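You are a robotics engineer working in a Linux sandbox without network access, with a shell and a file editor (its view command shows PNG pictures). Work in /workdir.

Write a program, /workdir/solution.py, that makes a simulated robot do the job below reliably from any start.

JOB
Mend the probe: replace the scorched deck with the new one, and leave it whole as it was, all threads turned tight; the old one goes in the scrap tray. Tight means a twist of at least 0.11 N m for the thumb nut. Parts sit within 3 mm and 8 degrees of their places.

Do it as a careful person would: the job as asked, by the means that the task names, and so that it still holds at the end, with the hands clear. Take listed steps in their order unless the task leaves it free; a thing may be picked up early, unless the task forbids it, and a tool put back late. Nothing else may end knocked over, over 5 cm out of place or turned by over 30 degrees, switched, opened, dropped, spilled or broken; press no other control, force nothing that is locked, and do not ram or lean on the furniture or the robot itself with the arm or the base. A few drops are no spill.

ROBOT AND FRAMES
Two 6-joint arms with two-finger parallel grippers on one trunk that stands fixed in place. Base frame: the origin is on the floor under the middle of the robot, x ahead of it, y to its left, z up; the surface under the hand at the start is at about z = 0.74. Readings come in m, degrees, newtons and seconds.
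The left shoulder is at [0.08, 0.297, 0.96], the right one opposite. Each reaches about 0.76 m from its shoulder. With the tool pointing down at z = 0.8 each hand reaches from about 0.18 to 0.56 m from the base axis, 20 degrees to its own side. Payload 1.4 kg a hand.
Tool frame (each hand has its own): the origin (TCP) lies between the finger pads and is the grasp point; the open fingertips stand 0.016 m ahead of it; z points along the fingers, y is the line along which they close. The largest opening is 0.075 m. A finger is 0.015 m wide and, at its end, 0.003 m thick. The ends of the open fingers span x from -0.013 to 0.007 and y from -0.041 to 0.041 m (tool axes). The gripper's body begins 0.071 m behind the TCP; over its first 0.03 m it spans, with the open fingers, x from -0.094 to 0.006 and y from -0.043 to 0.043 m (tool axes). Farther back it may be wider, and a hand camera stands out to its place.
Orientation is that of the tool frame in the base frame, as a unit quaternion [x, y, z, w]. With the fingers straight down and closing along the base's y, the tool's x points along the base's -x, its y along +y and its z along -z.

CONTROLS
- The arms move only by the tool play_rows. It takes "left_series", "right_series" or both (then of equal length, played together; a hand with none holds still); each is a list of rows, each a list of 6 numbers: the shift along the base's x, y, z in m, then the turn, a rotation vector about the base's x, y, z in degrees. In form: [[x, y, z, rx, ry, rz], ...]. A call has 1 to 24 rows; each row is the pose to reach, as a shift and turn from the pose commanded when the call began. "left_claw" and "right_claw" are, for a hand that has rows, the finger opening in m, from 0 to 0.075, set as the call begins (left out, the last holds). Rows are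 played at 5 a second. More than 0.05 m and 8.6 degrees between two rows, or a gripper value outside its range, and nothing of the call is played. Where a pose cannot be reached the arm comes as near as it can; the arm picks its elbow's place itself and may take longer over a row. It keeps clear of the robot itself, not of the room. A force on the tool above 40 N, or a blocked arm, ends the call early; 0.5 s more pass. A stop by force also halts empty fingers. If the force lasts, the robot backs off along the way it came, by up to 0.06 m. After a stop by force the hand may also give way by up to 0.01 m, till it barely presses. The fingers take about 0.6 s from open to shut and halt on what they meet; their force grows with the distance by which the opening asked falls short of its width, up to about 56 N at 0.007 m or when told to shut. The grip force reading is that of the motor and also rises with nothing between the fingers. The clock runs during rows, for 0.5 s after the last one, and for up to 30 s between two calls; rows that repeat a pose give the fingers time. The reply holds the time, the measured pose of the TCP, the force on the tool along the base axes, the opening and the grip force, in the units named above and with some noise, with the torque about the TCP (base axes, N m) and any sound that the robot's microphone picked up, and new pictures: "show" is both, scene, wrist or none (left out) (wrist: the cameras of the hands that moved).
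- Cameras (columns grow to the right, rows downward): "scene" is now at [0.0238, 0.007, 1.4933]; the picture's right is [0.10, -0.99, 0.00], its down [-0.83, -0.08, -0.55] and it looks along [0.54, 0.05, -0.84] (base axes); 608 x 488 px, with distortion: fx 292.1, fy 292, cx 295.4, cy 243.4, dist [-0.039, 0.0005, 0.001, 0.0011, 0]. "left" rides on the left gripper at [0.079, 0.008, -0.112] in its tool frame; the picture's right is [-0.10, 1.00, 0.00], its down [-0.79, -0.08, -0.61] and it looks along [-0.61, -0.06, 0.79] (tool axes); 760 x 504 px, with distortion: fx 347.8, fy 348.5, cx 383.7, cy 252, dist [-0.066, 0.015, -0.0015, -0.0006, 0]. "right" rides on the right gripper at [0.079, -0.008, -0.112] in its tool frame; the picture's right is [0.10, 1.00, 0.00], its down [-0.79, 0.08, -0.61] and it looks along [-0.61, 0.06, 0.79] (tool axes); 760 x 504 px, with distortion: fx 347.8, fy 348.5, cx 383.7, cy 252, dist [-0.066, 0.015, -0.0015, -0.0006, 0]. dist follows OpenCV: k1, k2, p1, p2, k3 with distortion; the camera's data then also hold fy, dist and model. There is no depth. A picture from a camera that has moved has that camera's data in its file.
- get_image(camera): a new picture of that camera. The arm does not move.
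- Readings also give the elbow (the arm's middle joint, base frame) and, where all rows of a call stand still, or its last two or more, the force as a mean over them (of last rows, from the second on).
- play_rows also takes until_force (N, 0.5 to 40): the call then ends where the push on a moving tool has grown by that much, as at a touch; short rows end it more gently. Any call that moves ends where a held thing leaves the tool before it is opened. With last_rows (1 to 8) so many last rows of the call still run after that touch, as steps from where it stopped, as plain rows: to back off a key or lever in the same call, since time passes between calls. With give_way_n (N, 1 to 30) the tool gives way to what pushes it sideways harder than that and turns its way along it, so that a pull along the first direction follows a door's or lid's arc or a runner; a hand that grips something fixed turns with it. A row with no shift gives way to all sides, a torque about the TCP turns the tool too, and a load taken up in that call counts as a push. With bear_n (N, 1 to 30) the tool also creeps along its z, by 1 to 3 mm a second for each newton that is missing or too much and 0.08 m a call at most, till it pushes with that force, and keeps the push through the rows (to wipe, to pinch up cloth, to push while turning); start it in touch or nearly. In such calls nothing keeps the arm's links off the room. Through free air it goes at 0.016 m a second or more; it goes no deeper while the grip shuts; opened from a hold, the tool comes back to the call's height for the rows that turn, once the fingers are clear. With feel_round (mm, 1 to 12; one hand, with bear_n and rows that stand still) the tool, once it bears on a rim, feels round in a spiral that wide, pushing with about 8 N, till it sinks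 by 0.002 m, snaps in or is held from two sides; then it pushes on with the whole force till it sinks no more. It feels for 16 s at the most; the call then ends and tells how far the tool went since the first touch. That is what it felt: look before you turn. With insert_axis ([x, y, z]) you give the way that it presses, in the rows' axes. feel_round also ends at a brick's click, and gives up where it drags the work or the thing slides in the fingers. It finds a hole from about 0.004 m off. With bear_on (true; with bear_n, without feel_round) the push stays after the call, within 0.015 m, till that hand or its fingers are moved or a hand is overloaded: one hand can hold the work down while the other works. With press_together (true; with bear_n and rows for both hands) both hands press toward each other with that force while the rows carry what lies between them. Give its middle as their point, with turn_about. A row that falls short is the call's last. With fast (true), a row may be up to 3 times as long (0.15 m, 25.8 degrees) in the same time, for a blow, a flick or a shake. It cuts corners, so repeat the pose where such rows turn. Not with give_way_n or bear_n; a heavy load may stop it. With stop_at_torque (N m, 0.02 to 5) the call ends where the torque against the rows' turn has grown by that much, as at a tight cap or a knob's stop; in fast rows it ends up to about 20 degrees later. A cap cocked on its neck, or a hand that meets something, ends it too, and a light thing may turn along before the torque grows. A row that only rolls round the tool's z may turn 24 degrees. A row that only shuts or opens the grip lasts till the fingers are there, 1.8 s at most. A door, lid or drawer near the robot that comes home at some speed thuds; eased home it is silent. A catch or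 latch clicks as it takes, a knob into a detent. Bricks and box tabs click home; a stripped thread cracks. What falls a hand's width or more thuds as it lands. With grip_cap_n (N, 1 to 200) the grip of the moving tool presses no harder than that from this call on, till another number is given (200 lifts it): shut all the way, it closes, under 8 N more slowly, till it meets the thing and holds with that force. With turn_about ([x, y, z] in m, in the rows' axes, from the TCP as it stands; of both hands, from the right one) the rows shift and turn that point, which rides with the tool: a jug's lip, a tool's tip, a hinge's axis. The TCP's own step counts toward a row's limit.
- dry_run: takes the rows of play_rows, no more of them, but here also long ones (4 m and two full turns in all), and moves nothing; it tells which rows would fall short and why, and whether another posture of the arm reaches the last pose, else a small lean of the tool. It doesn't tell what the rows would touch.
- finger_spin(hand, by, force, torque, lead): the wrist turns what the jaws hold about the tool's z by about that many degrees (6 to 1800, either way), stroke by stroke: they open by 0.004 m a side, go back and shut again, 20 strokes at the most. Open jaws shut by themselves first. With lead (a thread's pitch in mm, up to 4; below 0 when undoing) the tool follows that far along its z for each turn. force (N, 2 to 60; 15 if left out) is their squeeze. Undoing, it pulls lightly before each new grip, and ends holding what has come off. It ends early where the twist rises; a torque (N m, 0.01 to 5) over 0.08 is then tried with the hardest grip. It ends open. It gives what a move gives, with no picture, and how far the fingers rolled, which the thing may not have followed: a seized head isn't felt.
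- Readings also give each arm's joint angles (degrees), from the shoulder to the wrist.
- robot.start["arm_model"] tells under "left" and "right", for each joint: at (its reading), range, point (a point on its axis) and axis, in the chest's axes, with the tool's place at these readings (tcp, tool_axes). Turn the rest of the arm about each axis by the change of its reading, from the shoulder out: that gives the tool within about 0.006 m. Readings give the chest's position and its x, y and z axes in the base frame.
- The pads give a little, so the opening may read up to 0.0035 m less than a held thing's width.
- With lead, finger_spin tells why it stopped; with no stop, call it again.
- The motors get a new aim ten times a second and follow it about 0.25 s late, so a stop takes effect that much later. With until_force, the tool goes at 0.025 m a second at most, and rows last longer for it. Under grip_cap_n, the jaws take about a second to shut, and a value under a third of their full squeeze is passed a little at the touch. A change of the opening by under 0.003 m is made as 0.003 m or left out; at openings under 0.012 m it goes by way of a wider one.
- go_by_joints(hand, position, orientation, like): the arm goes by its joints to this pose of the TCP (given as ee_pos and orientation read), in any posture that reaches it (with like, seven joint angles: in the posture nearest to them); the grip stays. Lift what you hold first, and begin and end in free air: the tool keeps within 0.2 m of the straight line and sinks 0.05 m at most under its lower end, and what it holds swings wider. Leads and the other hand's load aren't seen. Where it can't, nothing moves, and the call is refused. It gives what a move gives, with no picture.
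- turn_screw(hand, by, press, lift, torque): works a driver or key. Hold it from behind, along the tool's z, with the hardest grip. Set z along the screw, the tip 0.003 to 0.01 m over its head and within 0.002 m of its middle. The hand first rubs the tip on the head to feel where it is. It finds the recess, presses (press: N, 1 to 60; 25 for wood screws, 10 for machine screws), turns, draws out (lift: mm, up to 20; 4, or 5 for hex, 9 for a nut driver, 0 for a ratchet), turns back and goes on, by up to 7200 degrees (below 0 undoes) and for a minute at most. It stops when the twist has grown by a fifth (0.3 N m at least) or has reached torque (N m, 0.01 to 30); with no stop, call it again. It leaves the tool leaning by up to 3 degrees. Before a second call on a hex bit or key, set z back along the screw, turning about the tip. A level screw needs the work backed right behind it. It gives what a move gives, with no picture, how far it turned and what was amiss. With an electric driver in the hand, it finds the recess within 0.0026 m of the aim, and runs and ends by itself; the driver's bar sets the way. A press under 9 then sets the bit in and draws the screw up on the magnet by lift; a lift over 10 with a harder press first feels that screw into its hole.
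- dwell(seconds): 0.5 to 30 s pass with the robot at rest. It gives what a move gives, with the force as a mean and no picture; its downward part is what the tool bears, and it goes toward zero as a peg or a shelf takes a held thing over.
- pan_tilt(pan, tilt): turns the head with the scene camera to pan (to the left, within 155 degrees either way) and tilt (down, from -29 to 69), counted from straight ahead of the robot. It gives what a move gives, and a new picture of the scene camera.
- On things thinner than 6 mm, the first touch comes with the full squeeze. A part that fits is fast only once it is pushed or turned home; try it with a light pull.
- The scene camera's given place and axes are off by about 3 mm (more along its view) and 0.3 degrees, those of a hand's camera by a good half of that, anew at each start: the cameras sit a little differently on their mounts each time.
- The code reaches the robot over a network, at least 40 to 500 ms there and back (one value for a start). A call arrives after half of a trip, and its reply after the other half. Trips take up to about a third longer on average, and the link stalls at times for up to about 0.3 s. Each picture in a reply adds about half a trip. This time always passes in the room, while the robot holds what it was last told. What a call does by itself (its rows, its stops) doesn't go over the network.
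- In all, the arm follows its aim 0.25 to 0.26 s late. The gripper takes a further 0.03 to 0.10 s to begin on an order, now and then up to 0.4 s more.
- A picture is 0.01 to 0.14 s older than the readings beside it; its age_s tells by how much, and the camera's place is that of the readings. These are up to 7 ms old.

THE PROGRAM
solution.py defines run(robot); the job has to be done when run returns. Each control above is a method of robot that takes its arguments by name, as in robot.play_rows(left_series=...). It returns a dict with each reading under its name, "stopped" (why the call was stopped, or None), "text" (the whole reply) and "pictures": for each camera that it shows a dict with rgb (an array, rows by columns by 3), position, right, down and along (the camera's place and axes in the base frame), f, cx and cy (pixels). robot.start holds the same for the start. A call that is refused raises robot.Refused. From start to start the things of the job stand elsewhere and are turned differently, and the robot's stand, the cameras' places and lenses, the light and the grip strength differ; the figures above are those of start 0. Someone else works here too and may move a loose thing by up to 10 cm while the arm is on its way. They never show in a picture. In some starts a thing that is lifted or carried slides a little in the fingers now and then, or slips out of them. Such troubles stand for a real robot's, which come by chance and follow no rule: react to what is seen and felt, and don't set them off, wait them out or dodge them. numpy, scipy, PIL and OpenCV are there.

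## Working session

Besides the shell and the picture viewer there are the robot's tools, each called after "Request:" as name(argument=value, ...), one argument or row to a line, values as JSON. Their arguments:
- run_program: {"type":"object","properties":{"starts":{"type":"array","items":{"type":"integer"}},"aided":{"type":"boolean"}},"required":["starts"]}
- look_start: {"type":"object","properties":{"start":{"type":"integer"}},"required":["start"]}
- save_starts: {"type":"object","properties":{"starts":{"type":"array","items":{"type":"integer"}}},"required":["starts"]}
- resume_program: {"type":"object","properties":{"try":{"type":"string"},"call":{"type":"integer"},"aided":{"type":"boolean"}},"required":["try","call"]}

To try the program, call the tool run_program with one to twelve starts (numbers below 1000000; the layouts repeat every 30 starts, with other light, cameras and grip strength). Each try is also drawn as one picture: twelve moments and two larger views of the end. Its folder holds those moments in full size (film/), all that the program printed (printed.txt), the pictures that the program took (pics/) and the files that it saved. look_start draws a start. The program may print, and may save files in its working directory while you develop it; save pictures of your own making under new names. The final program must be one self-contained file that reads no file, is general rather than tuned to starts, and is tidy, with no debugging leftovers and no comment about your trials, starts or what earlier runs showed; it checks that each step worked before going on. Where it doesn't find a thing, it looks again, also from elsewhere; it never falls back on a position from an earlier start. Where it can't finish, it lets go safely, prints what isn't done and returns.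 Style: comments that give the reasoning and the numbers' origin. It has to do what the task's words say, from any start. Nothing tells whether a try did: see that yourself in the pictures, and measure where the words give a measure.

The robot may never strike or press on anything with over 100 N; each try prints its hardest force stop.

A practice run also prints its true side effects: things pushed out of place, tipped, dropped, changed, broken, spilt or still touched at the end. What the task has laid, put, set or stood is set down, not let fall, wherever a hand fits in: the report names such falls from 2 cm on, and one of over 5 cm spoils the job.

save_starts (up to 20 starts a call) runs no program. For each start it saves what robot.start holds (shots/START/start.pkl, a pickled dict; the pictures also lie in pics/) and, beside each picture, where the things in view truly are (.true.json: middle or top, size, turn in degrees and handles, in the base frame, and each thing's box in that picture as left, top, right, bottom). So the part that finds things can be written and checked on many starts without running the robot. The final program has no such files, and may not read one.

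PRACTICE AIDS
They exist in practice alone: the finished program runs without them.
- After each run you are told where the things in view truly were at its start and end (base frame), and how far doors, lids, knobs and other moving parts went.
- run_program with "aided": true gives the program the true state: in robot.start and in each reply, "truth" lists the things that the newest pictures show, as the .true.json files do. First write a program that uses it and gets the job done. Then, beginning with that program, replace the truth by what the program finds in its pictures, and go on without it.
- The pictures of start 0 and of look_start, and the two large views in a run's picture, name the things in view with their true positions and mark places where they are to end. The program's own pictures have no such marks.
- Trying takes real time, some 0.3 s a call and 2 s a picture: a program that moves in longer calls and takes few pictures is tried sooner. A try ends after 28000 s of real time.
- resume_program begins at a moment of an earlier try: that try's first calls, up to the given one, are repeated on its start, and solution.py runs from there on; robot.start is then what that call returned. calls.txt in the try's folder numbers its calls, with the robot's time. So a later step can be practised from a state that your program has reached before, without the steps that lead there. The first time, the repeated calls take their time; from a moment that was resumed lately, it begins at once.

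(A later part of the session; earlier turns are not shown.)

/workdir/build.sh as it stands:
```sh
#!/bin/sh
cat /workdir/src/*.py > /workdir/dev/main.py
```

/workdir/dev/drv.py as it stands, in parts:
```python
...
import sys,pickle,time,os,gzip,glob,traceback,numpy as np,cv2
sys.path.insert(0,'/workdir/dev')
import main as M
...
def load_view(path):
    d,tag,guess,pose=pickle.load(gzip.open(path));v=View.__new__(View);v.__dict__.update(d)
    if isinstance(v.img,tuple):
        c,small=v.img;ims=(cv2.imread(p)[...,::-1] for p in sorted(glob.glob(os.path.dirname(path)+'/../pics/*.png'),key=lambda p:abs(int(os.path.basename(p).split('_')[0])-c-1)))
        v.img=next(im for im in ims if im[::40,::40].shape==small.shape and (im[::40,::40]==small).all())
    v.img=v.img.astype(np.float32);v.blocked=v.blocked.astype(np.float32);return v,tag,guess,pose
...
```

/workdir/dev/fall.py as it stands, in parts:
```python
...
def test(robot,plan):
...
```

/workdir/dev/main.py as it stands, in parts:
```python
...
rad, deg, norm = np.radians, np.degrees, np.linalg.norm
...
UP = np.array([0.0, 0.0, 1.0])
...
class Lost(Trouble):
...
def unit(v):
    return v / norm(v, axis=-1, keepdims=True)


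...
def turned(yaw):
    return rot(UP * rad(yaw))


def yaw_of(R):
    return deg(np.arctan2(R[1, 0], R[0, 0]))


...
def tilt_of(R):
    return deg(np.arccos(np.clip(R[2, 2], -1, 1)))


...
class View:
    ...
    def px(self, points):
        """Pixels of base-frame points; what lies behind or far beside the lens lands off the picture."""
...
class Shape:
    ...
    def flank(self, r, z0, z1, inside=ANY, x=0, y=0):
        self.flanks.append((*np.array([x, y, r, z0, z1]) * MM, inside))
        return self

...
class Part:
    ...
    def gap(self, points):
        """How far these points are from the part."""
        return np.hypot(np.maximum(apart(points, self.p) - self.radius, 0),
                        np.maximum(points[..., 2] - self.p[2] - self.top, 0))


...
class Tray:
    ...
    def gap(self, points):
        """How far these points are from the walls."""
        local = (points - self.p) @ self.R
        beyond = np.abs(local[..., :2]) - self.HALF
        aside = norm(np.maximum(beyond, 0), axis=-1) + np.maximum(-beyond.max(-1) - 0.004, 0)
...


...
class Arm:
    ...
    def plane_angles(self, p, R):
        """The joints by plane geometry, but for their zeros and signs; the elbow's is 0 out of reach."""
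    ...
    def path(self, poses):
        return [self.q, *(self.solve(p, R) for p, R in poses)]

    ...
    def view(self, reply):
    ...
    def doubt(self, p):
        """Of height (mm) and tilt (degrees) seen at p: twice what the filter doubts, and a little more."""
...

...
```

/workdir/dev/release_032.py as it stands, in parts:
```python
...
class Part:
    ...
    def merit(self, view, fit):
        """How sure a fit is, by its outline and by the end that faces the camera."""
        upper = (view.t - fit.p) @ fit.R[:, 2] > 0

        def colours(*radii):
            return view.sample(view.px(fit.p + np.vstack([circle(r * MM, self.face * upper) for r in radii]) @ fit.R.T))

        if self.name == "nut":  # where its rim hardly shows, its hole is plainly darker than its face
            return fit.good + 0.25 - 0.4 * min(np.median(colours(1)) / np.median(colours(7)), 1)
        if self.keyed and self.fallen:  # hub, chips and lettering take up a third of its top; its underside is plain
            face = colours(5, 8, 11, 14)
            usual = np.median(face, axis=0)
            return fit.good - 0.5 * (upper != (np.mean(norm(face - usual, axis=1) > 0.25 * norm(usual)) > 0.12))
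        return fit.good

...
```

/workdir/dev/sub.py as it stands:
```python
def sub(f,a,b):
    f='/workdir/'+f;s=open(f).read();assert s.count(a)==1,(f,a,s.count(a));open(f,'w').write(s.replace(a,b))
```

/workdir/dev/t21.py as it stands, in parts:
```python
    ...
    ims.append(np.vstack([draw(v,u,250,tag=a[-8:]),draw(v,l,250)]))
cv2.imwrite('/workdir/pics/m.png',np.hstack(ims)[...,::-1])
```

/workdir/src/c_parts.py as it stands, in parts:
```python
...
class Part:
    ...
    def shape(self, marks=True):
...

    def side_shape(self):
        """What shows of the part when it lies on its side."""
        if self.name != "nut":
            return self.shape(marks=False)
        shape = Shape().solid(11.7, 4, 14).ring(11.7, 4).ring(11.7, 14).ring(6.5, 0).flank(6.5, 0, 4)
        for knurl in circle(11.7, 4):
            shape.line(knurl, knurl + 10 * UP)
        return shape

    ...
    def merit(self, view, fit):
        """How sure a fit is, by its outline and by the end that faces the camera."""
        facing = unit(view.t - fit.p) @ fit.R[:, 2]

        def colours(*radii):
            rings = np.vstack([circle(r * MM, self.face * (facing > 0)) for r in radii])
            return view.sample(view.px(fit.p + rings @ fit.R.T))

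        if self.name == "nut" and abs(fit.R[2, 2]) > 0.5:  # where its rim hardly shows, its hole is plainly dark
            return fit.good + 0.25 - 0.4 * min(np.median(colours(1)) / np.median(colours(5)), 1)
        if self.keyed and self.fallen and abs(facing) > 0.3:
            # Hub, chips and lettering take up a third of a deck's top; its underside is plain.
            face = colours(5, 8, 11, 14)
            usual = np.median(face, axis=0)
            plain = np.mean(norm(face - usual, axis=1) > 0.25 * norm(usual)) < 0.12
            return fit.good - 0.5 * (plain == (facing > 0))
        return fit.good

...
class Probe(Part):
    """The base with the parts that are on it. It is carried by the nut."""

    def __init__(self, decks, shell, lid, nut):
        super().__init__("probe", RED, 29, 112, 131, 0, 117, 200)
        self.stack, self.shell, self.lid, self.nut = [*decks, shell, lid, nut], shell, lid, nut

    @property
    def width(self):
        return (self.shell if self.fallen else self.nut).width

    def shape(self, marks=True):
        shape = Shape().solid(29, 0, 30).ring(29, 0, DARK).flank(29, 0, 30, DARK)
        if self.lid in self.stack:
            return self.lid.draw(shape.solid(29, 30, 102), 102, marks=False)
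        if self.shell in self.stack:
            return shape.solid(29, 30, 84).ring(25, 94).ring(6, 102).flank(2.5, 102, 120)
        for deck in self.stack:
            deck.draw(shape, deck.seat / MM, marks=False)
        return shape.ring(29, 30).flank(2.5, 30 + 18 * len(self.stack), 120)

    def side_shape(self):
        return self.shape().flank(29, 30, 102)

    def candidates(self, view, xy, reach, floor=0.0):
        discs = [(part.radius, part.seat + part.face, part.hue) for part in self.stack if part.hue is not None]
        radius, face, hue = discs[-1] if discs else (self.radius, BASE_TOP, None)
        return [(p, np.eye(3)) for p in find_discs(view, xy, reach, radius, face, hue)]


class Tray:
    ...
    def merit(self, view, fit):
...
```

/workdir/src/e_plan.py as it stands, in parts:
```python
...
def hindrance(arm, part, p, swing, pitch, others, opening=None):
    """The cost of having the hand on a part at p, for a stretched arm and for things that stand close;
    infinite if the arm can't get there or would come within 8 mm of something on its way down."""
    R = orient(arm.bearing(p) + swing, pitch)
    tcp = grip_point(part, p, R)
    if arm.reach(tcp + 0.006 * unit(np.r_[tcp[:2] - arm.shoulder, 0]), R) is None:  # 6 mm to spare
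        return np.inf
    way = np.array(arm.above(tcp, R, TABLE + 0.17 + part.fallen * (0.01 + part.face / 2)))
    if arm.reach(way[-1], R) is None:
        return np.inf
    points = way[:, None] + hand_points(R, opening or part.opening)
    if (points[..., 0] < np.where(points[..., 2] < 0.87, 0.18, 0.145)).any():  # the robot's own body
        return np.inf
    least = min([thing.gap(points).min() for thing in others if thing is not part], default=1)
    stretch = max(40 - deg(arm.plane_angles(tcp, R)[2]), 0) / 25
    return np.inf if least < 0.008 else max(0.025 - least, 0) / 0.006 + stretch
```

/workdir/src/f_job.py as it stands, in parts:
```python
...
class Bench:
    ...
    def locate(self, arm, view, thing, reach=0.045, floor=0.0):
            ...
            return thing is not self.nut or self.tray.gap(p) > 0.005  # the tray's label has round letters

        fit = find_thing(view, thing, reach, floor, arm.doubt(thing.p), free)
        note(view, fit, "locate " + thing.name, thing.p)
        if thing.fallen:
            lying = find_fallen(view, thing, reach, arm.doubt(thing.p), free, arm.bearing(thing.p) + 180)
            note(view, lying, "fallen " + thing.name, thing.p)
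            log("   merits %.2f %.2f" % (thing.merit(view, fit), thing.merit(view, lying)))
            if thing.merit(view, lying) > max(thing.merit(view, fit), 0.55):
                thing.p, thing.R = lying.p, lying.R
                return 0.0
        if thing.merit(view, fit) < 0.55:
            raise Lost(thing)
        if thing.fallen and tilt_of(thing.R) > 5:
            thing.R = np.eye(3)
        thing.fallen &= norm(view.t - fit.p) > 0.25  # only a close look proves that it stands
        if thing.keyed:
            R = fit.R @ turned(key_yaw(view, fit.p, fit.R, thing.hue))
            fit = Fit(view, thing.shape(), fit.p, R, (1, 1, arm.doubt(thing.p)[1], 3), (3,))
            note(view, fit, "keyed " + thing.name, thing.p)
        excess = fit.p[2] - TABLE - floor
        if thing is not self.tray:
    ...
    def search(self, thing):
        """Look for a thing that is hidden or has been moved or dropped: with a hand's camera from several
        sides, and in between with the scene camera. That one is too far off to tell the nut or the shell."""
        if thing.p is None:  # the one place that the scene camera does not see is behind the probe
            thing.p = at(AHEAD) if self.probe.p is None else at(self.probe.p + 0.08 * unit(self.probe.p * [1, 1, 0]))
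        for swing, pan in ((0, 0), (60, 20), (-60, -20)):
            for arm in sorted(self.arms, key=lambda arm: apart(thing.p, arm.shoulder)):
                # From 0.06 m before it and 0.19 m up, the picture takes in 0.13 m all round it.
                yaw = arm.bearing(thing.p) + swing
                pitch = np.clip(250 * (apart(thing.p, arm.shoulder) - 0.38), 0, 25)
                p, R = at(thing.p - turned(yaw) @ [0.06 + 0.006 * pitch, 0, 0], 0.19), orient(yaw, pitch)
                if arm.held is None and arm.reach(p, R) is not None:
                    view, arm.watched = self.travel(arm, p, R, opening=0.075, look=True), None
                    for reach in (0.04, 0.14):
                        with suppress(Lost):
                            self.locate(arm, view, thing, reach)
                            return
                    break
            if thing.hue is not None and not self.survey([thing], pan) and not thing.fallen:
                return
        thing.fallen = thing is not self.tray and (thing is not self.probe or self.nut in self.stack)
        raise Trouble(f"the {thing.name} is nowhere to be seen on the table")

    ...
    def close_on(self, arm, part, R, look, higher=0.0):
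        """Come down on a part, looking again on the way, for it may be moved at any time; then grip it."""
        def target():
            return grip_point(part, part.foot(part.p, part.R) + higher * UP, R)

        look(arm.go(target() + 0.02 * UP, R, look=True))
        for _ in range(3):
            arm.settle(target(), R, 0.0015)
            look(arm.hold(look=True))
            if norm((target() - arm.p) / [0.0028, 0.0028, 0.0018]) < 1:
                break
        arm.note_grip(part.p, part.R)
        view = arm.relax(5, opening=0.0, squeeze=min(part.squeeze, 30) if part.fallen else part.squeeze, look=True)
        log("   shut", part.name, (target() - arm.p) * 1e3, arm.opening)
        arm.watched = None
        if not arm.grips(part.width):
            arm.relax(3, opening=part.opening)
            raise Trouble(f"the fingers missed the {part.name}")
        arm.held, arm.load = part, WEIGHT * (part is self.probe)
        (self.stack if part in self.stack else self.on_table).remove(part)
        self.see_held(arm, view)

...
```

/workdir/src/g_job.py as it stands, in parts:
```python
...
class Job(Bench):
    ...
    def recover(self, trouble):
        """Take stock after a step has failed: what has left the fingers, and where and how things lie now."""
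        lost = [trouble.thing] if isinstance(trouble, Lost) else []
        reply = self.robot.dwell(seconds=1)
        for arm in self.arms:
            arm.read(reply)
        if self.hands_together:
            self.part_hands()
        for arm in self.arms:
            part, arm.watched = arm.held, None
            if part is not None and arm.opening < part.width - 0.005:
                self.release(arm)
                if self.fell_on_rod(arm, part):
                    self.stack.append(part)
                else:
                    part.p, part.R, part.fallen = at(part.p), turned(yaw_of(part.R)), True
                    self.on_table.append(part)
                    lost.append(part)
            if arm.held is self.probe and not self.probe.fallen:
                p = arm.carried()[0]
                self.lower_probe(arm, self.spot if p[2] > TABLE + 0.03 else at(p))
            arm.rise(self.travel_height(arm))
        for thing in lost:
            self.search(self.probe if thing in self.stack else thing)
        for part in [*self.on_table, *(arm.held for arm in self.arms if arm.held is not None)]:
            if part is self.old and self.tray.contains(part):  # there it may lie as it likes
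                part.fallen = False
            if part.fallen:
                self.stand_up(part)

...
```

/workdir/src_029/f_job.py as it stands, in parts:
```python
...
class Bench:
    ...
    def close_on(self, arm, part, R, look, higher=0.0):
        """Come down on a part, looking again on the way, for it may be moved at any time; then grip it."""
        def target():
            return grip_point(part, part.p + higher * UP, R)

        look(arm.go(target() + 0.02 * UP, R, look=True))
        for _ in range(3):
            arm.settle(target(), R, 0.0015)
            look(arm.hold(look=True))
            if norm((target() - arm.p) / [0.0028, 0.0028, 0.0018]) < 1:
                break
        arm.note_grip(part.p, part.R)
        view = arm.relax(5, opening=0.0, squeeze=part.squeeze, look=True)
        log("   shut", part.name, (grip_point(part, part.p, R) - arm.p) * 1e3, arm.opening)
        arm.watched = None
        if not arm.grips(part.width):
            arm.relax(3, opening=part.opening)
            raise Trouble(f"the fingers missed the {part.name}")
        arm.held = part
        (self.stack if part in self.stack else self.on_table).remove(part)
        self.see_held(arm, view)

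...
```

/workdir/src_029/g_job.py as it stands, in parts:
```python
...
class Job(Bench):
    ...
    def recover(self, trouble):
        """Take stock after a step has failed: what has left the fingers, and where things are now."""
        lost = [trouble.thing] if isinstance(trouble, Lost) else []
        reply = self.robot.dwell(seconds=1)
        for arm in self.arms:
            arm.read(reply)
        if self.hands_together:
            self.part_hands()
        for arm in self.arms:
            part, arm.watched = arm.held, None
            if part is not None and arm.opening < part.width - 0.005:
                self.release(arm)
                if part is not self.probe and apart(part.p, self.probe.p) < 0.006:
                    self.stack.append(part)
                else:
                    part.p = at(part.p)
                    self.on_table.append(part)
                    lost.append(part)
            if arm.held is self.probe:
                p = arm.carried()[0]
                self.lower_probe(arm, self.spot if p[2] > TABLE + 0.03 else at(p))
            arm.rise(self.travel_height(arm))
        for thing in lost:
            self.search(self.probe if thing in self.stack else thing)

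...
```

```bash
cd /workdir && for s in 26 27; do sed -n '/DROPTEST/,$p' runs/034_start$s/log.txt | grep -vE "slide|RISE|#[0-9]+ (lid|nut) \[" | cut -c1-165 | grep -E "DROPTEST|RIGHT|LAY|RESULT|TROUBLE|fallen|dropped|merits|!!|SKIP" | awk '/merits/{printf "%s\n", $0; next} {printf "%s%s", $0, (/fallen/ ? " " : "\n")}' | sed -E 's/ +/ /g; s/d \[[^]]*\] //' | head -70; echo; done
```

```text
[12 32] DROPTEST probe 0.01 44
[26 55] TROUBLE dropped on purpose
[29 62] #10 fallen probe [257.3 267.3 771.3] tilt 90.3 yaw -174 good 0.40 share 1.00 | true err [-31. -9. 31.] yaw 151 tilt 0 [29 62] merits 0.91 0.40
[29 62] RIGHT probe left 0 0 [286.57 271.71 673.56] [0. 0. 1.] cost 0.0
[30 64] #12 fallen probe [257.2 269.3 766.1] tilt 90.7 yaw 177 good 0.31 share 1.00 | true err [-31. -7. 26.] yaw 142 tilt 0 [30 64] merits 0.92 0.31
[30 64] RESULT probe (0.01, 44) ok tilt 0 in stack False 33s
[30 64] DROPTEST probe 0.03 44
[45 88] TROUBLE dropped on purpose
[48 92] #18 fallen probe [344.5 273. 764.8] tilt 89.9 yaw 180 good 0.46 share 1.00 | true err [85. -8. 25.] yaw 128 tilt 0 [48 92] merits 0.91 0.46
[48 92] RIGHT probe left 0 0 [259.79 276.97 673.8 ] [0. 0. 1.] cost 0.0
[49 95] #20 fallen probe [326.1 331.9 771.3] tilt 90.1 yaw 57 good 0.40 share 0.93 | true err [66. 51. 31.] yaw 5 tilt 0 [49 95] merits 0.92 0.40
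[49 95] RESULT probe (0.03, 44) ok tilt 0 in stack False 31s
[91 206] DROPTEST nut 0.02 80
[107 244] TROUBLE dropped on purpose
[111 251] #60 fallen nut [275.7 437.2 754.2] tilt 179.8 yaw 25 good 0.89 share 1.00 | true err [-0. -2. 14.] yaw 86 tilt 180 [111 251] merits 0.63 1.10
[111 251] RIGHT nut left 45 -32 [275.66 437.16 740.68] [-0. -0. -1.] cost 10.4
[112 257] #62 fallen nut [273.3 435.8 753.4] tilt 179.9 yaw 32 good 0.85 share 1.00 | true err [-3. -3. 13.] yaw 93 tilt 180 [112 257] merits 1.04 1.10
[113 259] #64 fallen nut [273.2 435.6 754.2] tilt 179.9 yaw 32 good 0.72 share 1.00 | true err [-3. -3. 14.] yaw 93 tilt 180 [113 259] merits 0.99 0.95
[132 286] RESULT nut (0.02, 80) ok tilt 180 in stack False 80s
[132 286] DROPTEST nut 0.005 70
[147 317] TROUBLE the nut is not where it was
[150 323] DROPTEST nut 0.005 70
[158 336] TROUBLE the nut is not where it was
[161 343] DROPTEST nut 0.005 70
[169 356] TROUBLE the nut is not where it was
[172 362] DROPTEST nut 0.005 70
[180 376] TROUBLE the nut is not where it was
[183 382] DROPTEST nut 0.005 70
[191 395] TROUBLE the nut is not where it was
[194 401] DROPTEST nut 0.005 70
[208 423] TROUBLE the nut is not where it was
[208 423] RESULT nut (0.005, 70) FAILED the nut is not where it was tilt 179 in stack False 137s

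[108 234] DROPTEST shell 0.01 45
[122 262] TROUBLE dropped on purpose
[127 271] #90 fallen shell [511.6 237.7 769. ] tilt 88.8 yaw -113 good 0.74 share 1.00 | true err [26. 31. 35.] yaw 87 tilt 90 [127 271] merits 0.28 0.74
[127 271] RIGHT shell left 80.80657099995886 27 [498.41 204.18 714.74] [-0.37 -0.93 0.02] cost 3.9
[128 276] #92 fallen shell [509.4 236.8 769.6] tilt 90.2 yaw 68 good 0.68 share 0.96 | true err [23. 30. 36.] yaw -92 tilt 90 [128 276] merits 0.18 0.68
[129 278] #94 fallen shell [509.5 236. 769.1] tilt 90.2 yaw 68 good 0.63 share 0.94 | true err [23. 29. 35.] yaw -92 tilt 90 [129 278] merits 0.26 0.63
[135 287] #96 fallen shell [509.6 236.1 769.4] tilt 90.1 yaw 73 good 0.68 share 0.94 | true err [24. 29. 35.] yaw -87 tilt 90 [135 287] merits 0.33 0.68
[139 293] #98 fallen shell [509.8 236.7 769.3] tilt 90.1 yaw 73 good 0.67 share 0.91 | true err [24. 30. 35.] yaw -87 tilt 90 [139 293] merits 0.29 0.67
[140 295] LAY shell left 0 26.852349463066354 -63.14765053693365 [560. 215. 740.] cost 0.5
[146 307] #102 fallen shell [598. 210.9 769.3] tilt 90.2 yaw 54 good 0.68 share 1.00 | true err [ 47. -11. 33.] yaw -27 tilt 90 [146 307] merits 0.23 0.68
[146 307] RIGHT shell left 0.38035146910681306 49 [562.44 216.54 714.18] [-0.99 0.16 -0. ] cost 0.9
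[148 312] #104 fallen shell [598.6 211.1 767.6] tilt 90.0 yaw 171 good 0.70 share 0.84 | true err [ 48. -11. 32.] yaw 90 tilt 90 [148 312] merits 0.19 0.70
[149 314] #106 fallen shell [599. 212.2 767.6] tilt 90.0 yaw -8 good 0.73 share 1.00 | true err [ 48. -10. 32.] yaw -89 tilt 90 [149 314] merits 0.67 0.73
[152 318] #108 fallen shell [598.8 211.4 767.3] tilt 89.9 yaw 171 good 0.85 share 0.94 | true err [ 48. -11. 31.] yaw 90 tilt 90 [152 318] merits 0.54 0.85
[153 320] LAY shell left 95 -32.0 -41.002462245382524 [545. 230. 740.] cost 0.8
[159 333] #112 fallen shell [582. 258. 767.] tilt 89.0 yaw -139 good 0.24 share 0.97 | true err [47. 18. 27.] yaw 52 tilt 0 [159 333] merits 0.97 0.24
[159 333] RIGHT shell left 0 27 [543.35 236.06 721.21] [0. 0. 1.] cost 0.2
[162 341] #114 fallen shell [572.9 270.1 769.4] tilt 90.2 yaw 62 good 0.59 share 1.00 | true err [38. 30. 29.] yaw -107 tilt 0 [162 341] merits 0.65 0.59
[162 341] RESULT shell (0.01, 45) ok tilt 0 in stack False 108s
[162 341] DROPTEST lid 0.02 86
[178 375] TROUBLE dropped on purpose
[182 382] #120 fallen lid [-25.8 39.9 30.4] tilt 89.9 yaw -178 good 0.46 share 1.00 | true err [ -8. -11. 30.] yaw 176 tilt 180 [182 382] merits 0.96 0.46
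[182 382] RIGHT lid left 0 0 [508.25 393.59 737.99] [0. 0. 1.] cost 0.0
[183 386] #122 fallen lid [-18.8 52. 30.3] tilt 90.4 yaw -79 good 0.36 share 0.89 | true err [-8. 50. 31.] yaw -85 tilt 180 [183 386] merits 0.90 0.36
[183 386] RESULT lid (0.02, 86) ok tilt 180 in stack False 45s
[183 386] DROPTEST rod shell 0.02 0.001
[196 416] TROUBLE dropped on purpose
[199 420] #128 dropped shell [347.3 262.9 770.3] tilt 0.5 yaw 69 good 0.68 share 1.00 | true err [ 8. -1. 0.] yaw -171 tilt 0
[199 420] RESULT shell (0.02, 0.001) ok tilt 0 in stack True 33s
[214 444] DROPTEST rod nut 0.02 0.001
[221 456] TROUBLE the nut is not where it was
[224 462] DROPTEST rod nut 0.02 0.001
[228 471] TROUBLE the nut is not where it was
[231 478] DROPTEST rod nut 0.02 0.001
[235 487] TROUBLE the nut is not where it was
[238 494] DROPTEST rod nut 0.02 0.001
[246 512] !! ['heard: thud'] None
[248 517] TROUBLE dropped on purpose
[251 521] #160 dropped nut [340.3 263.4 860. ] tilt 0.2 yaw -0 good 0.42 share 1.00 | true err [104. 56. 120.] yaw -22 tilt 180
[252 523] #162 fallen nut [336.7 232.7 753.9] tilt 180.0 yaw -8 good 0.58 share 0.29 | true err [101. 26. 14.] yaw -30 tilt 180 [252 523] merits -0.12 0.43
[252 523] #164 fallen nut [245.4 204.6 753.5] tilt 179.8 yaw -8 good 0.89 share 1.00 | true err [ 9. -2. 14.] yaw -30 tilt 180 [252 523] merits 0.78 1.03
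[252 523] RIGHT nut left -70 49 [245.41 204.58 740.01] [-0. 0. -1.] cost 12.6
[253 532] #166 fallen nut [244.2 204.3 754.5] tilt 179.6 yaw -30 good 0.60 share 1.00 | true err [ 8. -3. 14.] yaw -52 tilt 180 [253 532] merits 0.55 0.79
[254 534] #168 fallen nut [244.2 205.1 754.5] tilt 179.5 yaw -30 good 0.60 share 1.00 | true err [ 8. -2. 15.] yaw -52 tilt 180 [254 534] merits 0.40 0.70
[256 537] #170 fallen nut [245.3 207.1 754.4] tilt 179.9 yaw -29 good 0.50 share 1.00 | true err [ 9. 0. 14.] yaw -51 tilt 180 [256 537] merits 0.43 0.50
[256 537] TROUBLE the nut is not where it was
[259 545] #172 fallen nut [244.8 204.4 754.6] tilt 179.6 yaw -30 good 0.78 share 1.00 | true err [ 9. -3. 15.] yaw -52 tilt 180 [259 545] merits 0.64 0.92
[259 545] RIGHT nut left -70 49 [244.78 204.39 741.06] [-0.01 -0. -1. ] cost 12.5
[260 550] #174 fallen nut [244.4 205.3 754.8] tilt 179.8 yaw -32 good 0.67 share 1.00 | true err [ 8. -2. 15.] yaw -54 tilt 180 [260 550] merits 0.54 0.84
[261 552] #176 fallen nut [244.9 206.7 754.8] tilt 179.1 yaw -28 good 0.61 share 1.00 | true err [ 9. -0. 15.] yaw -50 tilt 180 [261 552] merits 0.39 0.72
[263 555] #178 fallen nut [245. 208.1 754.3] tilt 179.3 yaw -31 good 0.51 share 1.00 | true err [ 9. 1. 14.] yaw -53 tilt 180 [263 555] merits 0.41 0.49
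[263 555] TROUBLE the nut is not where it was
[263 555] RESULT nut (0.02, 0.001) FAILED the nut is not where it was tilt 180 in stack False 111s
```

```bash
cd /workdir && grep -E "#[0-9]+ (locate|held) nut" runs/034_start27/log.txt | cut -c1-165 | sed -n '6,22p'; python3 - <<'E'
import sys;sys.path.insert(0,'/workdir/dev')
from drv import *
ims=[]
for r,n,z in [(26,61,3),(26,63,3),(27,165,3),(27,169,3),(27,119,3),(27,121,2),(27,115,2),(27,111,1.5)]:
    v,tag,guess,pose=load_view('/workdir/runs/034_start%d/v/%03d.pkl'%(r,n))
    c=v.px(pose[0]+.007*UP).round().astype(int)
    im=cv2.warpAffine(v.img,np.array([[z,0,160-z*c[0]],[0,z,160-z*c[1]]],float),(320,320),flags=cv2.INTER_CUBIC).clip(0,255).astype(np.uint8);cv2.putText(im,'%d %s'%(n,tag),(3,20),0,.5,(255,255,0),1);ims.append(im)
ov=[cv2.imread('/workdir/runs/034_start%d/v/%03d.jpg'%a)[...,::-1] for a in [(26,63),(26,64),(27,169),(27,170)]]
cv2.imwrite('pics/m.png',np.vstack([np.hstack(ims[:4]),np.hstack(ims[4:]),np.hstack(ov)])[...,::-1])
E
```

```text
[72 177]     #56 held nut [348.9 261.8 871.6] d [-0.1  0.   0. ] tilt 0.3 yaw -0 good 0.97 share 0.67 | true err [10. -1.  1.] yaw -85 tilt 0
[74 181]     #58 held nut [409.3 185.6 761.2] d [-0.3 -0.   0.4] tilt 0.3 yaw 10 good 0.79 share 0.66 | true err [10. -3.  0.] yaw -85 tilt 0
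[77 185]     #59 locate nut [408.2 184.2 740.4] d [-1.2 -1.4  0.1] tilt 0.2 yaw -0 good 0.72 share 1.00 | true err [ 9. -5.  0.] yaw -95 tilt 0
[216 449]     #143 locate nut [408.2 184.3 740. ] d [-0.1  0.  -0.4] tilt 0.3 yaw 10 good 0.87 share 1.00 | true err [ 9. -5.  0.] yaw -85 tilt 0
[217 450]     #144 locate nut [408.  183.8 740. ] d [-0.2 -0.5 -0. ] tilt 0.1 yaw 10 good 0.92 share 1.00 | true err [ 9. -5.  0.] yaw -85 tilt 0
[221 456]     #145 locate nut [408.5 184.9 740.4] d [0.5 1.1 0.4] tilt 0.0 yaw 10 good 0.64 share 1.00 | true err [10. -4.  0.] yaw -85 tilt 0
[224 462]     #146 locate nut [407.6 186.5 740.2] d [-0.4  2.7  0.1] tilt 0.1 yaw 0 good 0.90 share 1.00 | true err [ 9. -3.  0.] yaw -95 tilt 0
[225 467]     #147 locate nut [407.6 184.1 741.2] d [ 0.  -2.4  1. ] tilt 0.1 yaw 10 good 0.81 share 1.00 | true err [ 9. -5.  1.] yaw -85 tilt 0
[226 468]     #148 locate nut [407.7 183.5 740.4] d [ 0.1 -0.7 -0.8] tilt 0.0 yaw -0 good 0.93 share 1.00 | true err [ 9. -6.  0.] yaw -95 tilt 0
[228 471]     #149 locate nut [408.2 183.9 740.6] d [0.5 0.4 0.2] tilt 0.1 yaw -0 good 0.66 share 1.00 | true err [ 9. -5.  1.] yaw -95 tilt 0
[231 478]     #150 locate nut [407.7 186.6 739.7] d [ 0.1  3.1 -0.7] tilt 0.0 yaw -0 good 0.63 share 1.00 | true err [ 9. -2. -0.] yaw -95 tilt 0
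[232 483]     #151 locate nut [408.3 184.8 740.8] d [ 0.5 -1.8  1.1] tilt 0.2 yaw 0 good 0.91 share 1.00 | true err [ 9. -4.  1.] yaw -95 tilt 0
[233 484]     #152 locate nut [407.8 183.6 740.4] d [-0.4 -1.3 -0.4] tilt 0.2 yaw 0 good 0.92 share 1.00 | true err [ 9. -5.  0.] yaw -95 tilt 0
[235 487]     #153 locate nut [407.9 183.7 740.4] d [0.2 0.  0. ] tilt 0.1 yaw 10 good 0.65 share 1.00 | true err [ 9. -5.  0.] yaw -85 tilt 0
[238 494]     #154 locate nut [408.3 186.4 740.1] d [ 0.5  2.8 -0.3] tilt 0.1 yaw -0 good 0.86 share 1.00 | true err [ 9. -3.  0.] yaw -95 tilt 0
[239 498]     #155 locate nut [407.8 184.8 740.8] d [-0.5 -1.6  0.7] tilt 0.2 yaw -0 good 0.86 share 1.00 | true err [ 9. -4.  1.] yaw -95 tilt 0
[240 500]     #156 locate nut [407.8 183.7 740.2] d [ 0.1 -1.1 -0.5] tilt 0.2 yaw 0 good 0.91 share 1.00 | true err [ 9. -5.  0.] yaw -95 tilt 0
```

View /workdir/pics/m.png

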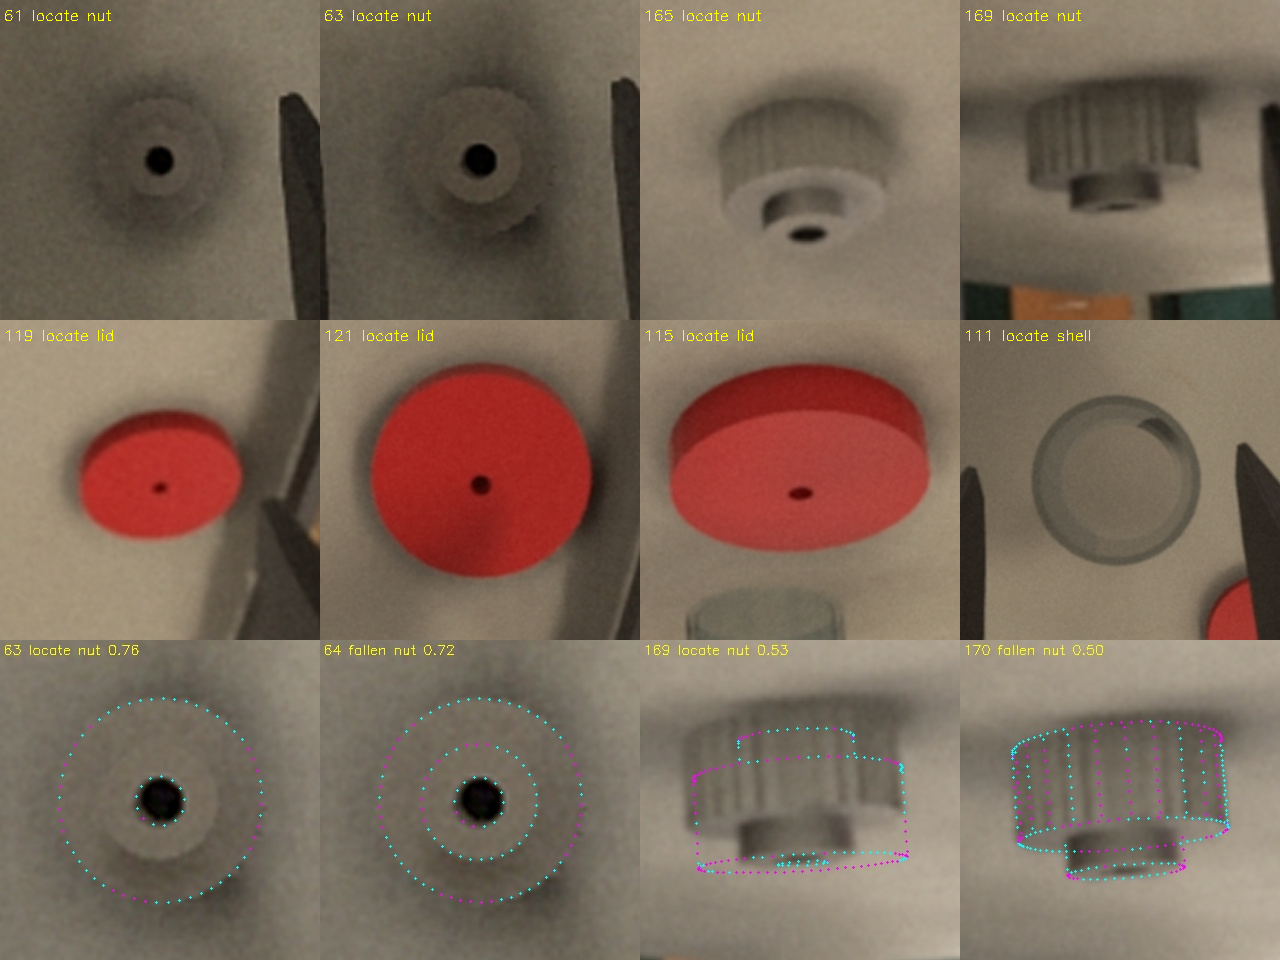

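```bash
cd /workdir && PYTHONPATH=dev python3 - <<'E'
from sub import sub
sub('src/c_parts.py','''        facing = unit(view.t - fit.p) @ fit.R[:, 2]
''','''        facing = unit(view.t - fit.p) @ fit.R[:, 2]
        if abs(facing) < 0.3:
            return fit.good + 0.1 * (self.name == "nut")
''')
sub('src/c_parts.py''',''' and abs(fit.R[2, 2]) > 0.5:  # where its rim hardly shows, its hole is plainly dark''',''':  # where its rim hardly shows, its hole is plainly darker than its face''')
sub('src/c_parts.py',''' and abs(facing) > 0.3:
            # Hub, chips and lettering take up a third of a deck's top; its underside is plain.
''',''':  # hub, chips and lettering take up a third of its top; its underside is plain
''')
sub('src/c_parts.py','''        return (self.shell if self.fallen else self.nut).width
''','''        return self.nut.width
''')
sub('src/c_parts.py','''    def side_shape(self):
        return self.shape().flank(29, 30, 102)

''','')
sub('src/c_parts.py','''It is carried by the nut."""''','''It is carried by the nut; the heavy base keeps it upright."""''')
sub('src/f_job.py','''            if thing.merit(view, lying) > max(thing.merit(view, fit), 0.55):
''','''            # From straight above the nut's two ends look much alike, so the last finding has the benefit of the doubt.
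            if thing.merit(view, lying) + 0.12 * (tilt_of(thing.R) > 60) > max(thing.merit(view, fit), 0.55):
''')
sub('src/f_job.py','''thing is not self.tray and (thing is not self.probe or self.nut in self.stack)''','''thing not in (self.tray, self.probe)''')
sub('src/f_job.py','''squeeze=min(part.squeeze, 30) if part.fallen else part.squeeze''','''squeeze=part.squeeze''')
sub('src/g_job.py','''turned(yaw_of(part.R)), True
''','''turned(yaw_of(part.R)), part is not self.probe
''')
sub('src/g_job.py','''if arm.held is self.probe and not self.probe.fallen:''','''if arm.held is self.probe:''')
E
./build.sh; python3 dev/t21.py 034_start27:{145,149,153,164:.14,166,168,170,178} 034_start26:{60,62,64} 033_start25:{52,64:.14,66:.14}
```

```text
034_start27:145 nut up 0.63/0.48 lying 0.22/0.32 axis [-0.99 -0.13 -0.01] mid [410.46 185.34 751.  ] true [0.399, 0.189, 0.747] 0 95.0 1.2s
034_start27:149 nut up 0.66/0.51 lying 0.43/0.33 axis [ 0.  0. -1.] mid [408.21 183.95 751.73] true [0.399, 0.189, 0.747] 0 95.0 1.1s
034_start27:153 nut up 0.65/0.50 lying 0.45/0.31 axis [-0. -0. -1.] mid [408.01 183.71 751.49] true [0.399, 0.189, 0.747] 0 95.0 1.1s
034_start27:164:.14 nut up 0.66/0.78 lying 0.90/1.05 axis [-0.    0.01 -1.  ] mid [245.41 204.61 746.45] true [0.236, 0.207, 0.747] 180 22.0 3.4s
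034_start27:166 nut up 0.71/0.56 lying 0.58/0.77 axis [-0.01  0.   -1.  ] mid [244.07 204.41 747.54] true [0.236, 0.207, 0.747] 180 22.0 1.2s
034_start27:168 nut up 0.55/0.40 lying 0.61/0.71 axis [ 0.   -0.01 -1.  ] mid [244.11 204.86 747.46] true [0.236, 0.207, 0.747] 180 22.0 1.2s
034_start27:170 nut up 0.55/0.65 lying 0.50/0.60 axis [-0. -0. -1.] mid [245.06 206.63 747.36] true [0.236, 0.207, 0.747] 180 22.0 1.2s
034_start27:178 nut up 0.61/0.71 lying 0.50/0.60 axis [-0.    0.01 -1.  ] mid [244.98 208.26 747.31] true [0.236, 0.207, 0.747] 180 22.0 1.3s
034_start26:60 nut up 0.58/0.63 lying 0.89/1.09 axis [-0.01 -0.   -1.  ] mid [275.65 437.15 747.19] true [0.276, 0.439, 0.747] 180 -61.0 1.0s
034_start26:62 nut up 0.79/1.04 lying 0.87/1.11 axis [-0. -0. -1.] mid [273.27 435.83 746.21] true [0.276, 0.439, 0.747] 180 -61.0 1.1s
034_start26:64 nut up 0.74/0.98 lying 0.75/0.99 axis [-0. -0. -1.] mid [273.2  435.59 747.24] true [0.276, 0.439, 0.747] 180 -61.0 1.1s
033_start25:52 nut up 0.72/0.89 lying 0.41/0.57 axis [-0. -0. -1.] mid [381.99 198.95 745.48] true [0.387, 0.2, 0.747] 0 -167.0 1.2s
033_start25:64:.14 nut up 0.57/0.42 lying 0.62/0.72 axis [-0.66 -0.75 -0.  ] mid [212.95 348.88 752.4 ] true [0.221, 0.344, 0.752] 90 -44.0 3.5s
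033_start25:66:.14 nut up 0.59/0.51 lying 0.66/0.76 axis [-0.69 -0.72  0.01] mid [214.11 346.74 752.68] true [0.221, 0.344, 0.752] 90 -44.0 3.5s
```

```bash
cd /workdir && python3 dev/t21.py 034_start27:{145,149,153,166,168,178} >/dev/null; grep -E "PICK nut" runs/034_start27/log.txt
```

```text
[214 444] PICK nut left -95 0 [408.26 184.24 740.38] cost 1.3
[224 462] PICK nut left -95 0 [407.6  186.5  740.16] cost 1.6
[231 478] PICK nut left -95 0 [407.75 186.58 739.69] cost 1.6
[238 494] PICK nut left -95 0 [408.28 186.38 740.05] cost 1.6
```

View /workdir/pics/m.png

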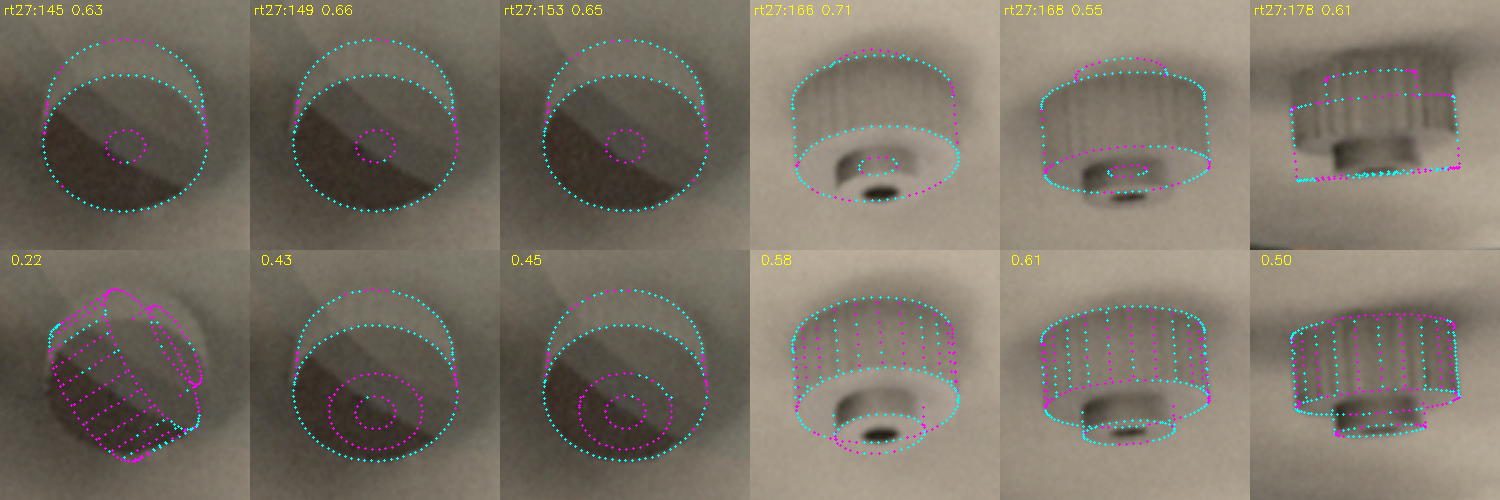

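```bash
cd /workdir && PYTHONPATH=dev python3 - <<'E'
from sub import sub
sub('src/e_plan.py','''    least = min([thing.gap(points).min() for thing in others if thing is not part], default=1)
    stretch = max(40 - deg(arm.plane_angles(tcp, R)[2]), 0) / 25
    return np.inf if least < 0.008 else max(0.025 - least, 0) / 0.006 + stretch
''','''    least = min([thing.gap(points).min() for thing in others], default=1)
    if least < 0.008:
        return np.inf
    sight = np.linspace(tcp, tcp + R @ arm.eye_t, 8)
    hidden = any(thing.gap(sight).min() < 0.003 for thing in others if isinstance(thing, Part))
    stretch = max(40 - deg(arm.plane_angles(tcp, R)[2]), 0) / 25
    return max(0.025 - least, 0) / 0.006 + 3 * hidden + stretch
''')
sub('src/e_plan.py','''for a stretched arm and for things that stand close;
    infinite if the arm can't get there or would come within 8 mm of something on its way down."""''','''for a stretched arm and for things that stand close or in the
    camera's way; infinite if the arm can't get there or would come within 8 mm of something on its way down."""''')
sub('src/f_job.py','''+ 0.12 * (tilt_of(thing.R) > 60)''','''+ 0.2 * (tilt_of(thing.R) > 60)''')
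sub('src/f_job.py','''        if thing.merit(view, fit) < 0.55:
            raise Lost(thing)
''','''        if thing.merit(view, fit) < (0.55 if reach > 0.02 else 0.45):  # on bare table a fit gets up to 0.4
            raise Lost(thing)
''')
E
grep -n "hindrance(" src/*.py | cut -c1-170; ./build.sh; cat > solution.py <<'E'
import sys; sys.path.insert(0,'/workdir/dev'); import fall
def run(robot): fall.test(robot,{
 28:{7:[('drop','nut',.02,80),('drop','nut',.005,70),('rod','nut',.02,.001),('rod','nut',.005,.0)]},
 29:{12:[('rod','camera',.02,.001),('rod','camera',.01,.004),('rod','compass',.004,0)],13:[('drop','scorched',.05,108)],14:[]}})
E
```

```text
src/e_plan.py:29:def hindrance(arm, part, p, swing, pitch, others, opening=None):
src/f_job.py:221:            cost = hindrance(arm, part, p, swing, pitch, self.others(part))
src/f_job.py:292:        return hindrance(arm, part, p, swing, pitch, self.others(part)) + 4 * (self.table.room(low) < 0).any()
src/f_job.py:316:            return cramped + hindrance(arm, part, p, swing, pitch, self.others(part))
src/g_job.py:64:            return turn / 10 + hindrance(arm, probe, p, np.clip(swing, -95, 95), pitch, self.others(probe))
src/g_job.py:412:            return hindrance(arm, self.old, p, swing, pitch, self.others(self.old), self.old.width + 0.01)
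```

Request:
run_program(
  starts=[28,29],
  aided=true,
)

```text
start 28: the program ran to its end; ended at 727 s after 360 calls; force stops 0; side effects: none; picture: runs/035_start28/film.png
truly, at the start (base frame, m): probe base middle [0.39, 0.191, 0.802], turned -32.0 degrees; new deck middle [0.441, 0.282, 0.749], turned 14.0 degrees; camera deck middle [0.39, 0.191, 0.797], turned -32.0 degrees; compass deck middle [0.39, 0.191, 0.815], turned -32.0 degrees; radio deck middle [0.39, 0.191, 0.833], turned -32.0 degrees; probe shell middle [0.39, 0.191, 0.806], turned -32.0 degrees; probe lid middle [0.39, 0.191, 0.847], turned -32.0 degrees; thumb nut middle [0.39, 0.191, 0.859], turned -32.0 degrees; scorched deck middle [0.39, 0.191, 0.779], turned -32.0 degrees; scrap tray top [0.55, 0.01, 0.744], turned -90.0 degrees; scrap tray middle [0.55, 0.01, 0.752], turned -90.0 degrees; main spar middle [0.54, 0.497, 0.759], turned 0.0 degrees; rear spar middle [0.54, 0.533, 0.758], turned 0.0 degrees; spar rest middle [0.54, 0.515, 0.747], turned 0.0 degrees; servo rib middle [0.468, 0.594, 0.761], turned -90.0 degrees; wing rib middle [0.467, 0.647, 0.76], turned -90.0 degrees
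truly, at the end (base frame, m): probe base middle [0.304, 0.155, 0.802], turned -27.0 degrees; new deck middle [0.441, 0.282, 0.749], turned 14.0 degrees; camera deck middle [0.305, 0.155, 0.797], turned -28.0 degrees; compass deck middle [0.305, 0.155, 0.815], turned -28.0 degrees; radio deck middle [0.305, 0.155, 0.833], turned -28.0 degrees; probe shell middle [0.306, 0.155, 0.806], turned -27.0 degrees; probe lid middle [0.305, 0.155, 0.847], turned -40.0 degrees; thumb nut middle [0.309, 0.177, 0.864], turned -42.0 degrees; scorched deck middle [0.305, 0.155, 0.779], turned -28.0 degrees; scrap tray top [0.55, 0.01, 0.744], turned -90.0 degrees; scrap tray middle [0.55, 0.01, 0.752], turned -90.0 degrees; main spar middle [0.54, 0.497, 0.759], turned 0.0 degrees
RESULT nut (0.02, 80) ok 180
SKIP nut (0.005, 70)
RESULT nut (0.02, 0.001) ok 180
Traceback (most recent call last):
  File "/workdir/dev/fall.py", line 61, in test
    if kind=='rod' and P[name] in job.stack: job.attempt(job.remove,P[name])
                                             ~~~~~~~~~~~^^^^^^^^^^^^^^^^^^^^
  File "/workdir/dev/main.py", line 1832, in attempt
    raise Trouble(str(trouble))
main.Trouble: the nut is not on the rod

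start 29: the program ran to its end; ended at 379 s after 186 calls; force stops 0; side effects: none; picture: runs/035_start29/film.png
truly, at the start (base frame, m): probe base middle [0.473, 0.291, 0.802], turned -21.0 degrees; new deck middle [0.451, 0.208, 0.749], turned 77.0 degrees; camera deck middle [0.473, 0.291, 0.797], turned -21.0 degrees; compass deck middle [0.473, 0.291, 0.815], turned -21.0 degrees; radio deck middle [0.473, 0.291, 0.833], turned -21.0 degrees; probe shell middle [0.473, 0.291, 0.806], turned -21.0 degrees; probe lid middle [0.473, 0.291, 0.847], turned -21.0 degrees; thumb nut middle [0.473, 0.291, 0.859], turned -21.0 degrees; scorched deck middle [0.473, 0.291, 0.779], turned -21.0 degrees; scrap tray top [0.446, 0.038, 0.744], turned -177.0 degrees; scrap tray middle [0.446, 0.038, 0.752], turned -177.0 degrees
truly, at the end (base frame, m): probe base middle [0.349, 0.319, 0.802], turned -19.0 degrees; new deck middle [0.451, 0.208, 0.749], turned 77.0 degrees; camera deck middle [0.235, 0.317, 0.73], turned 136.0 degrees; compass deck middle [0.499, 0.323, 0.749], turned -20.0 degrees; radio deck middle [0.348, 0.455, 0.749], turned 8.0 degrees; probe shell middle [0.333, 0.188, 0.776], turned -43.0 degrees; probe lid middle [0.272, 0.409, 0.745], turned 7.0 degrees; thumb nut middle [0.29, 0.232, 0.747], turned 170.0 degrees; scorched deck middle [0.349, 0.319, 0.779], turned -18.0 degrees; scrap tray top [0.446, 0.038, 0.744], turned -177.0 degrees; scrap tray middle [0.446, 0.038, 0.752], turned -177.0 degrees; leaflet middle [0.703, 0.221, 0.873], turned -80.0 degrees; main spar middle [0.59, 0.547, 0.759], turned 0.0 degrees; rear spar middle [0.59, 0.583, 0.758], turned 0.0 degrees; spar rest middle [0.59, 0.565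, 0.747], turned 0.0 degrees
RESULT camera deck (0.02, 0.001) ok 0
RESULT camera deck (0.01, 0.004) FAILED the camera deck has fallen over and can't be stood up 69
```

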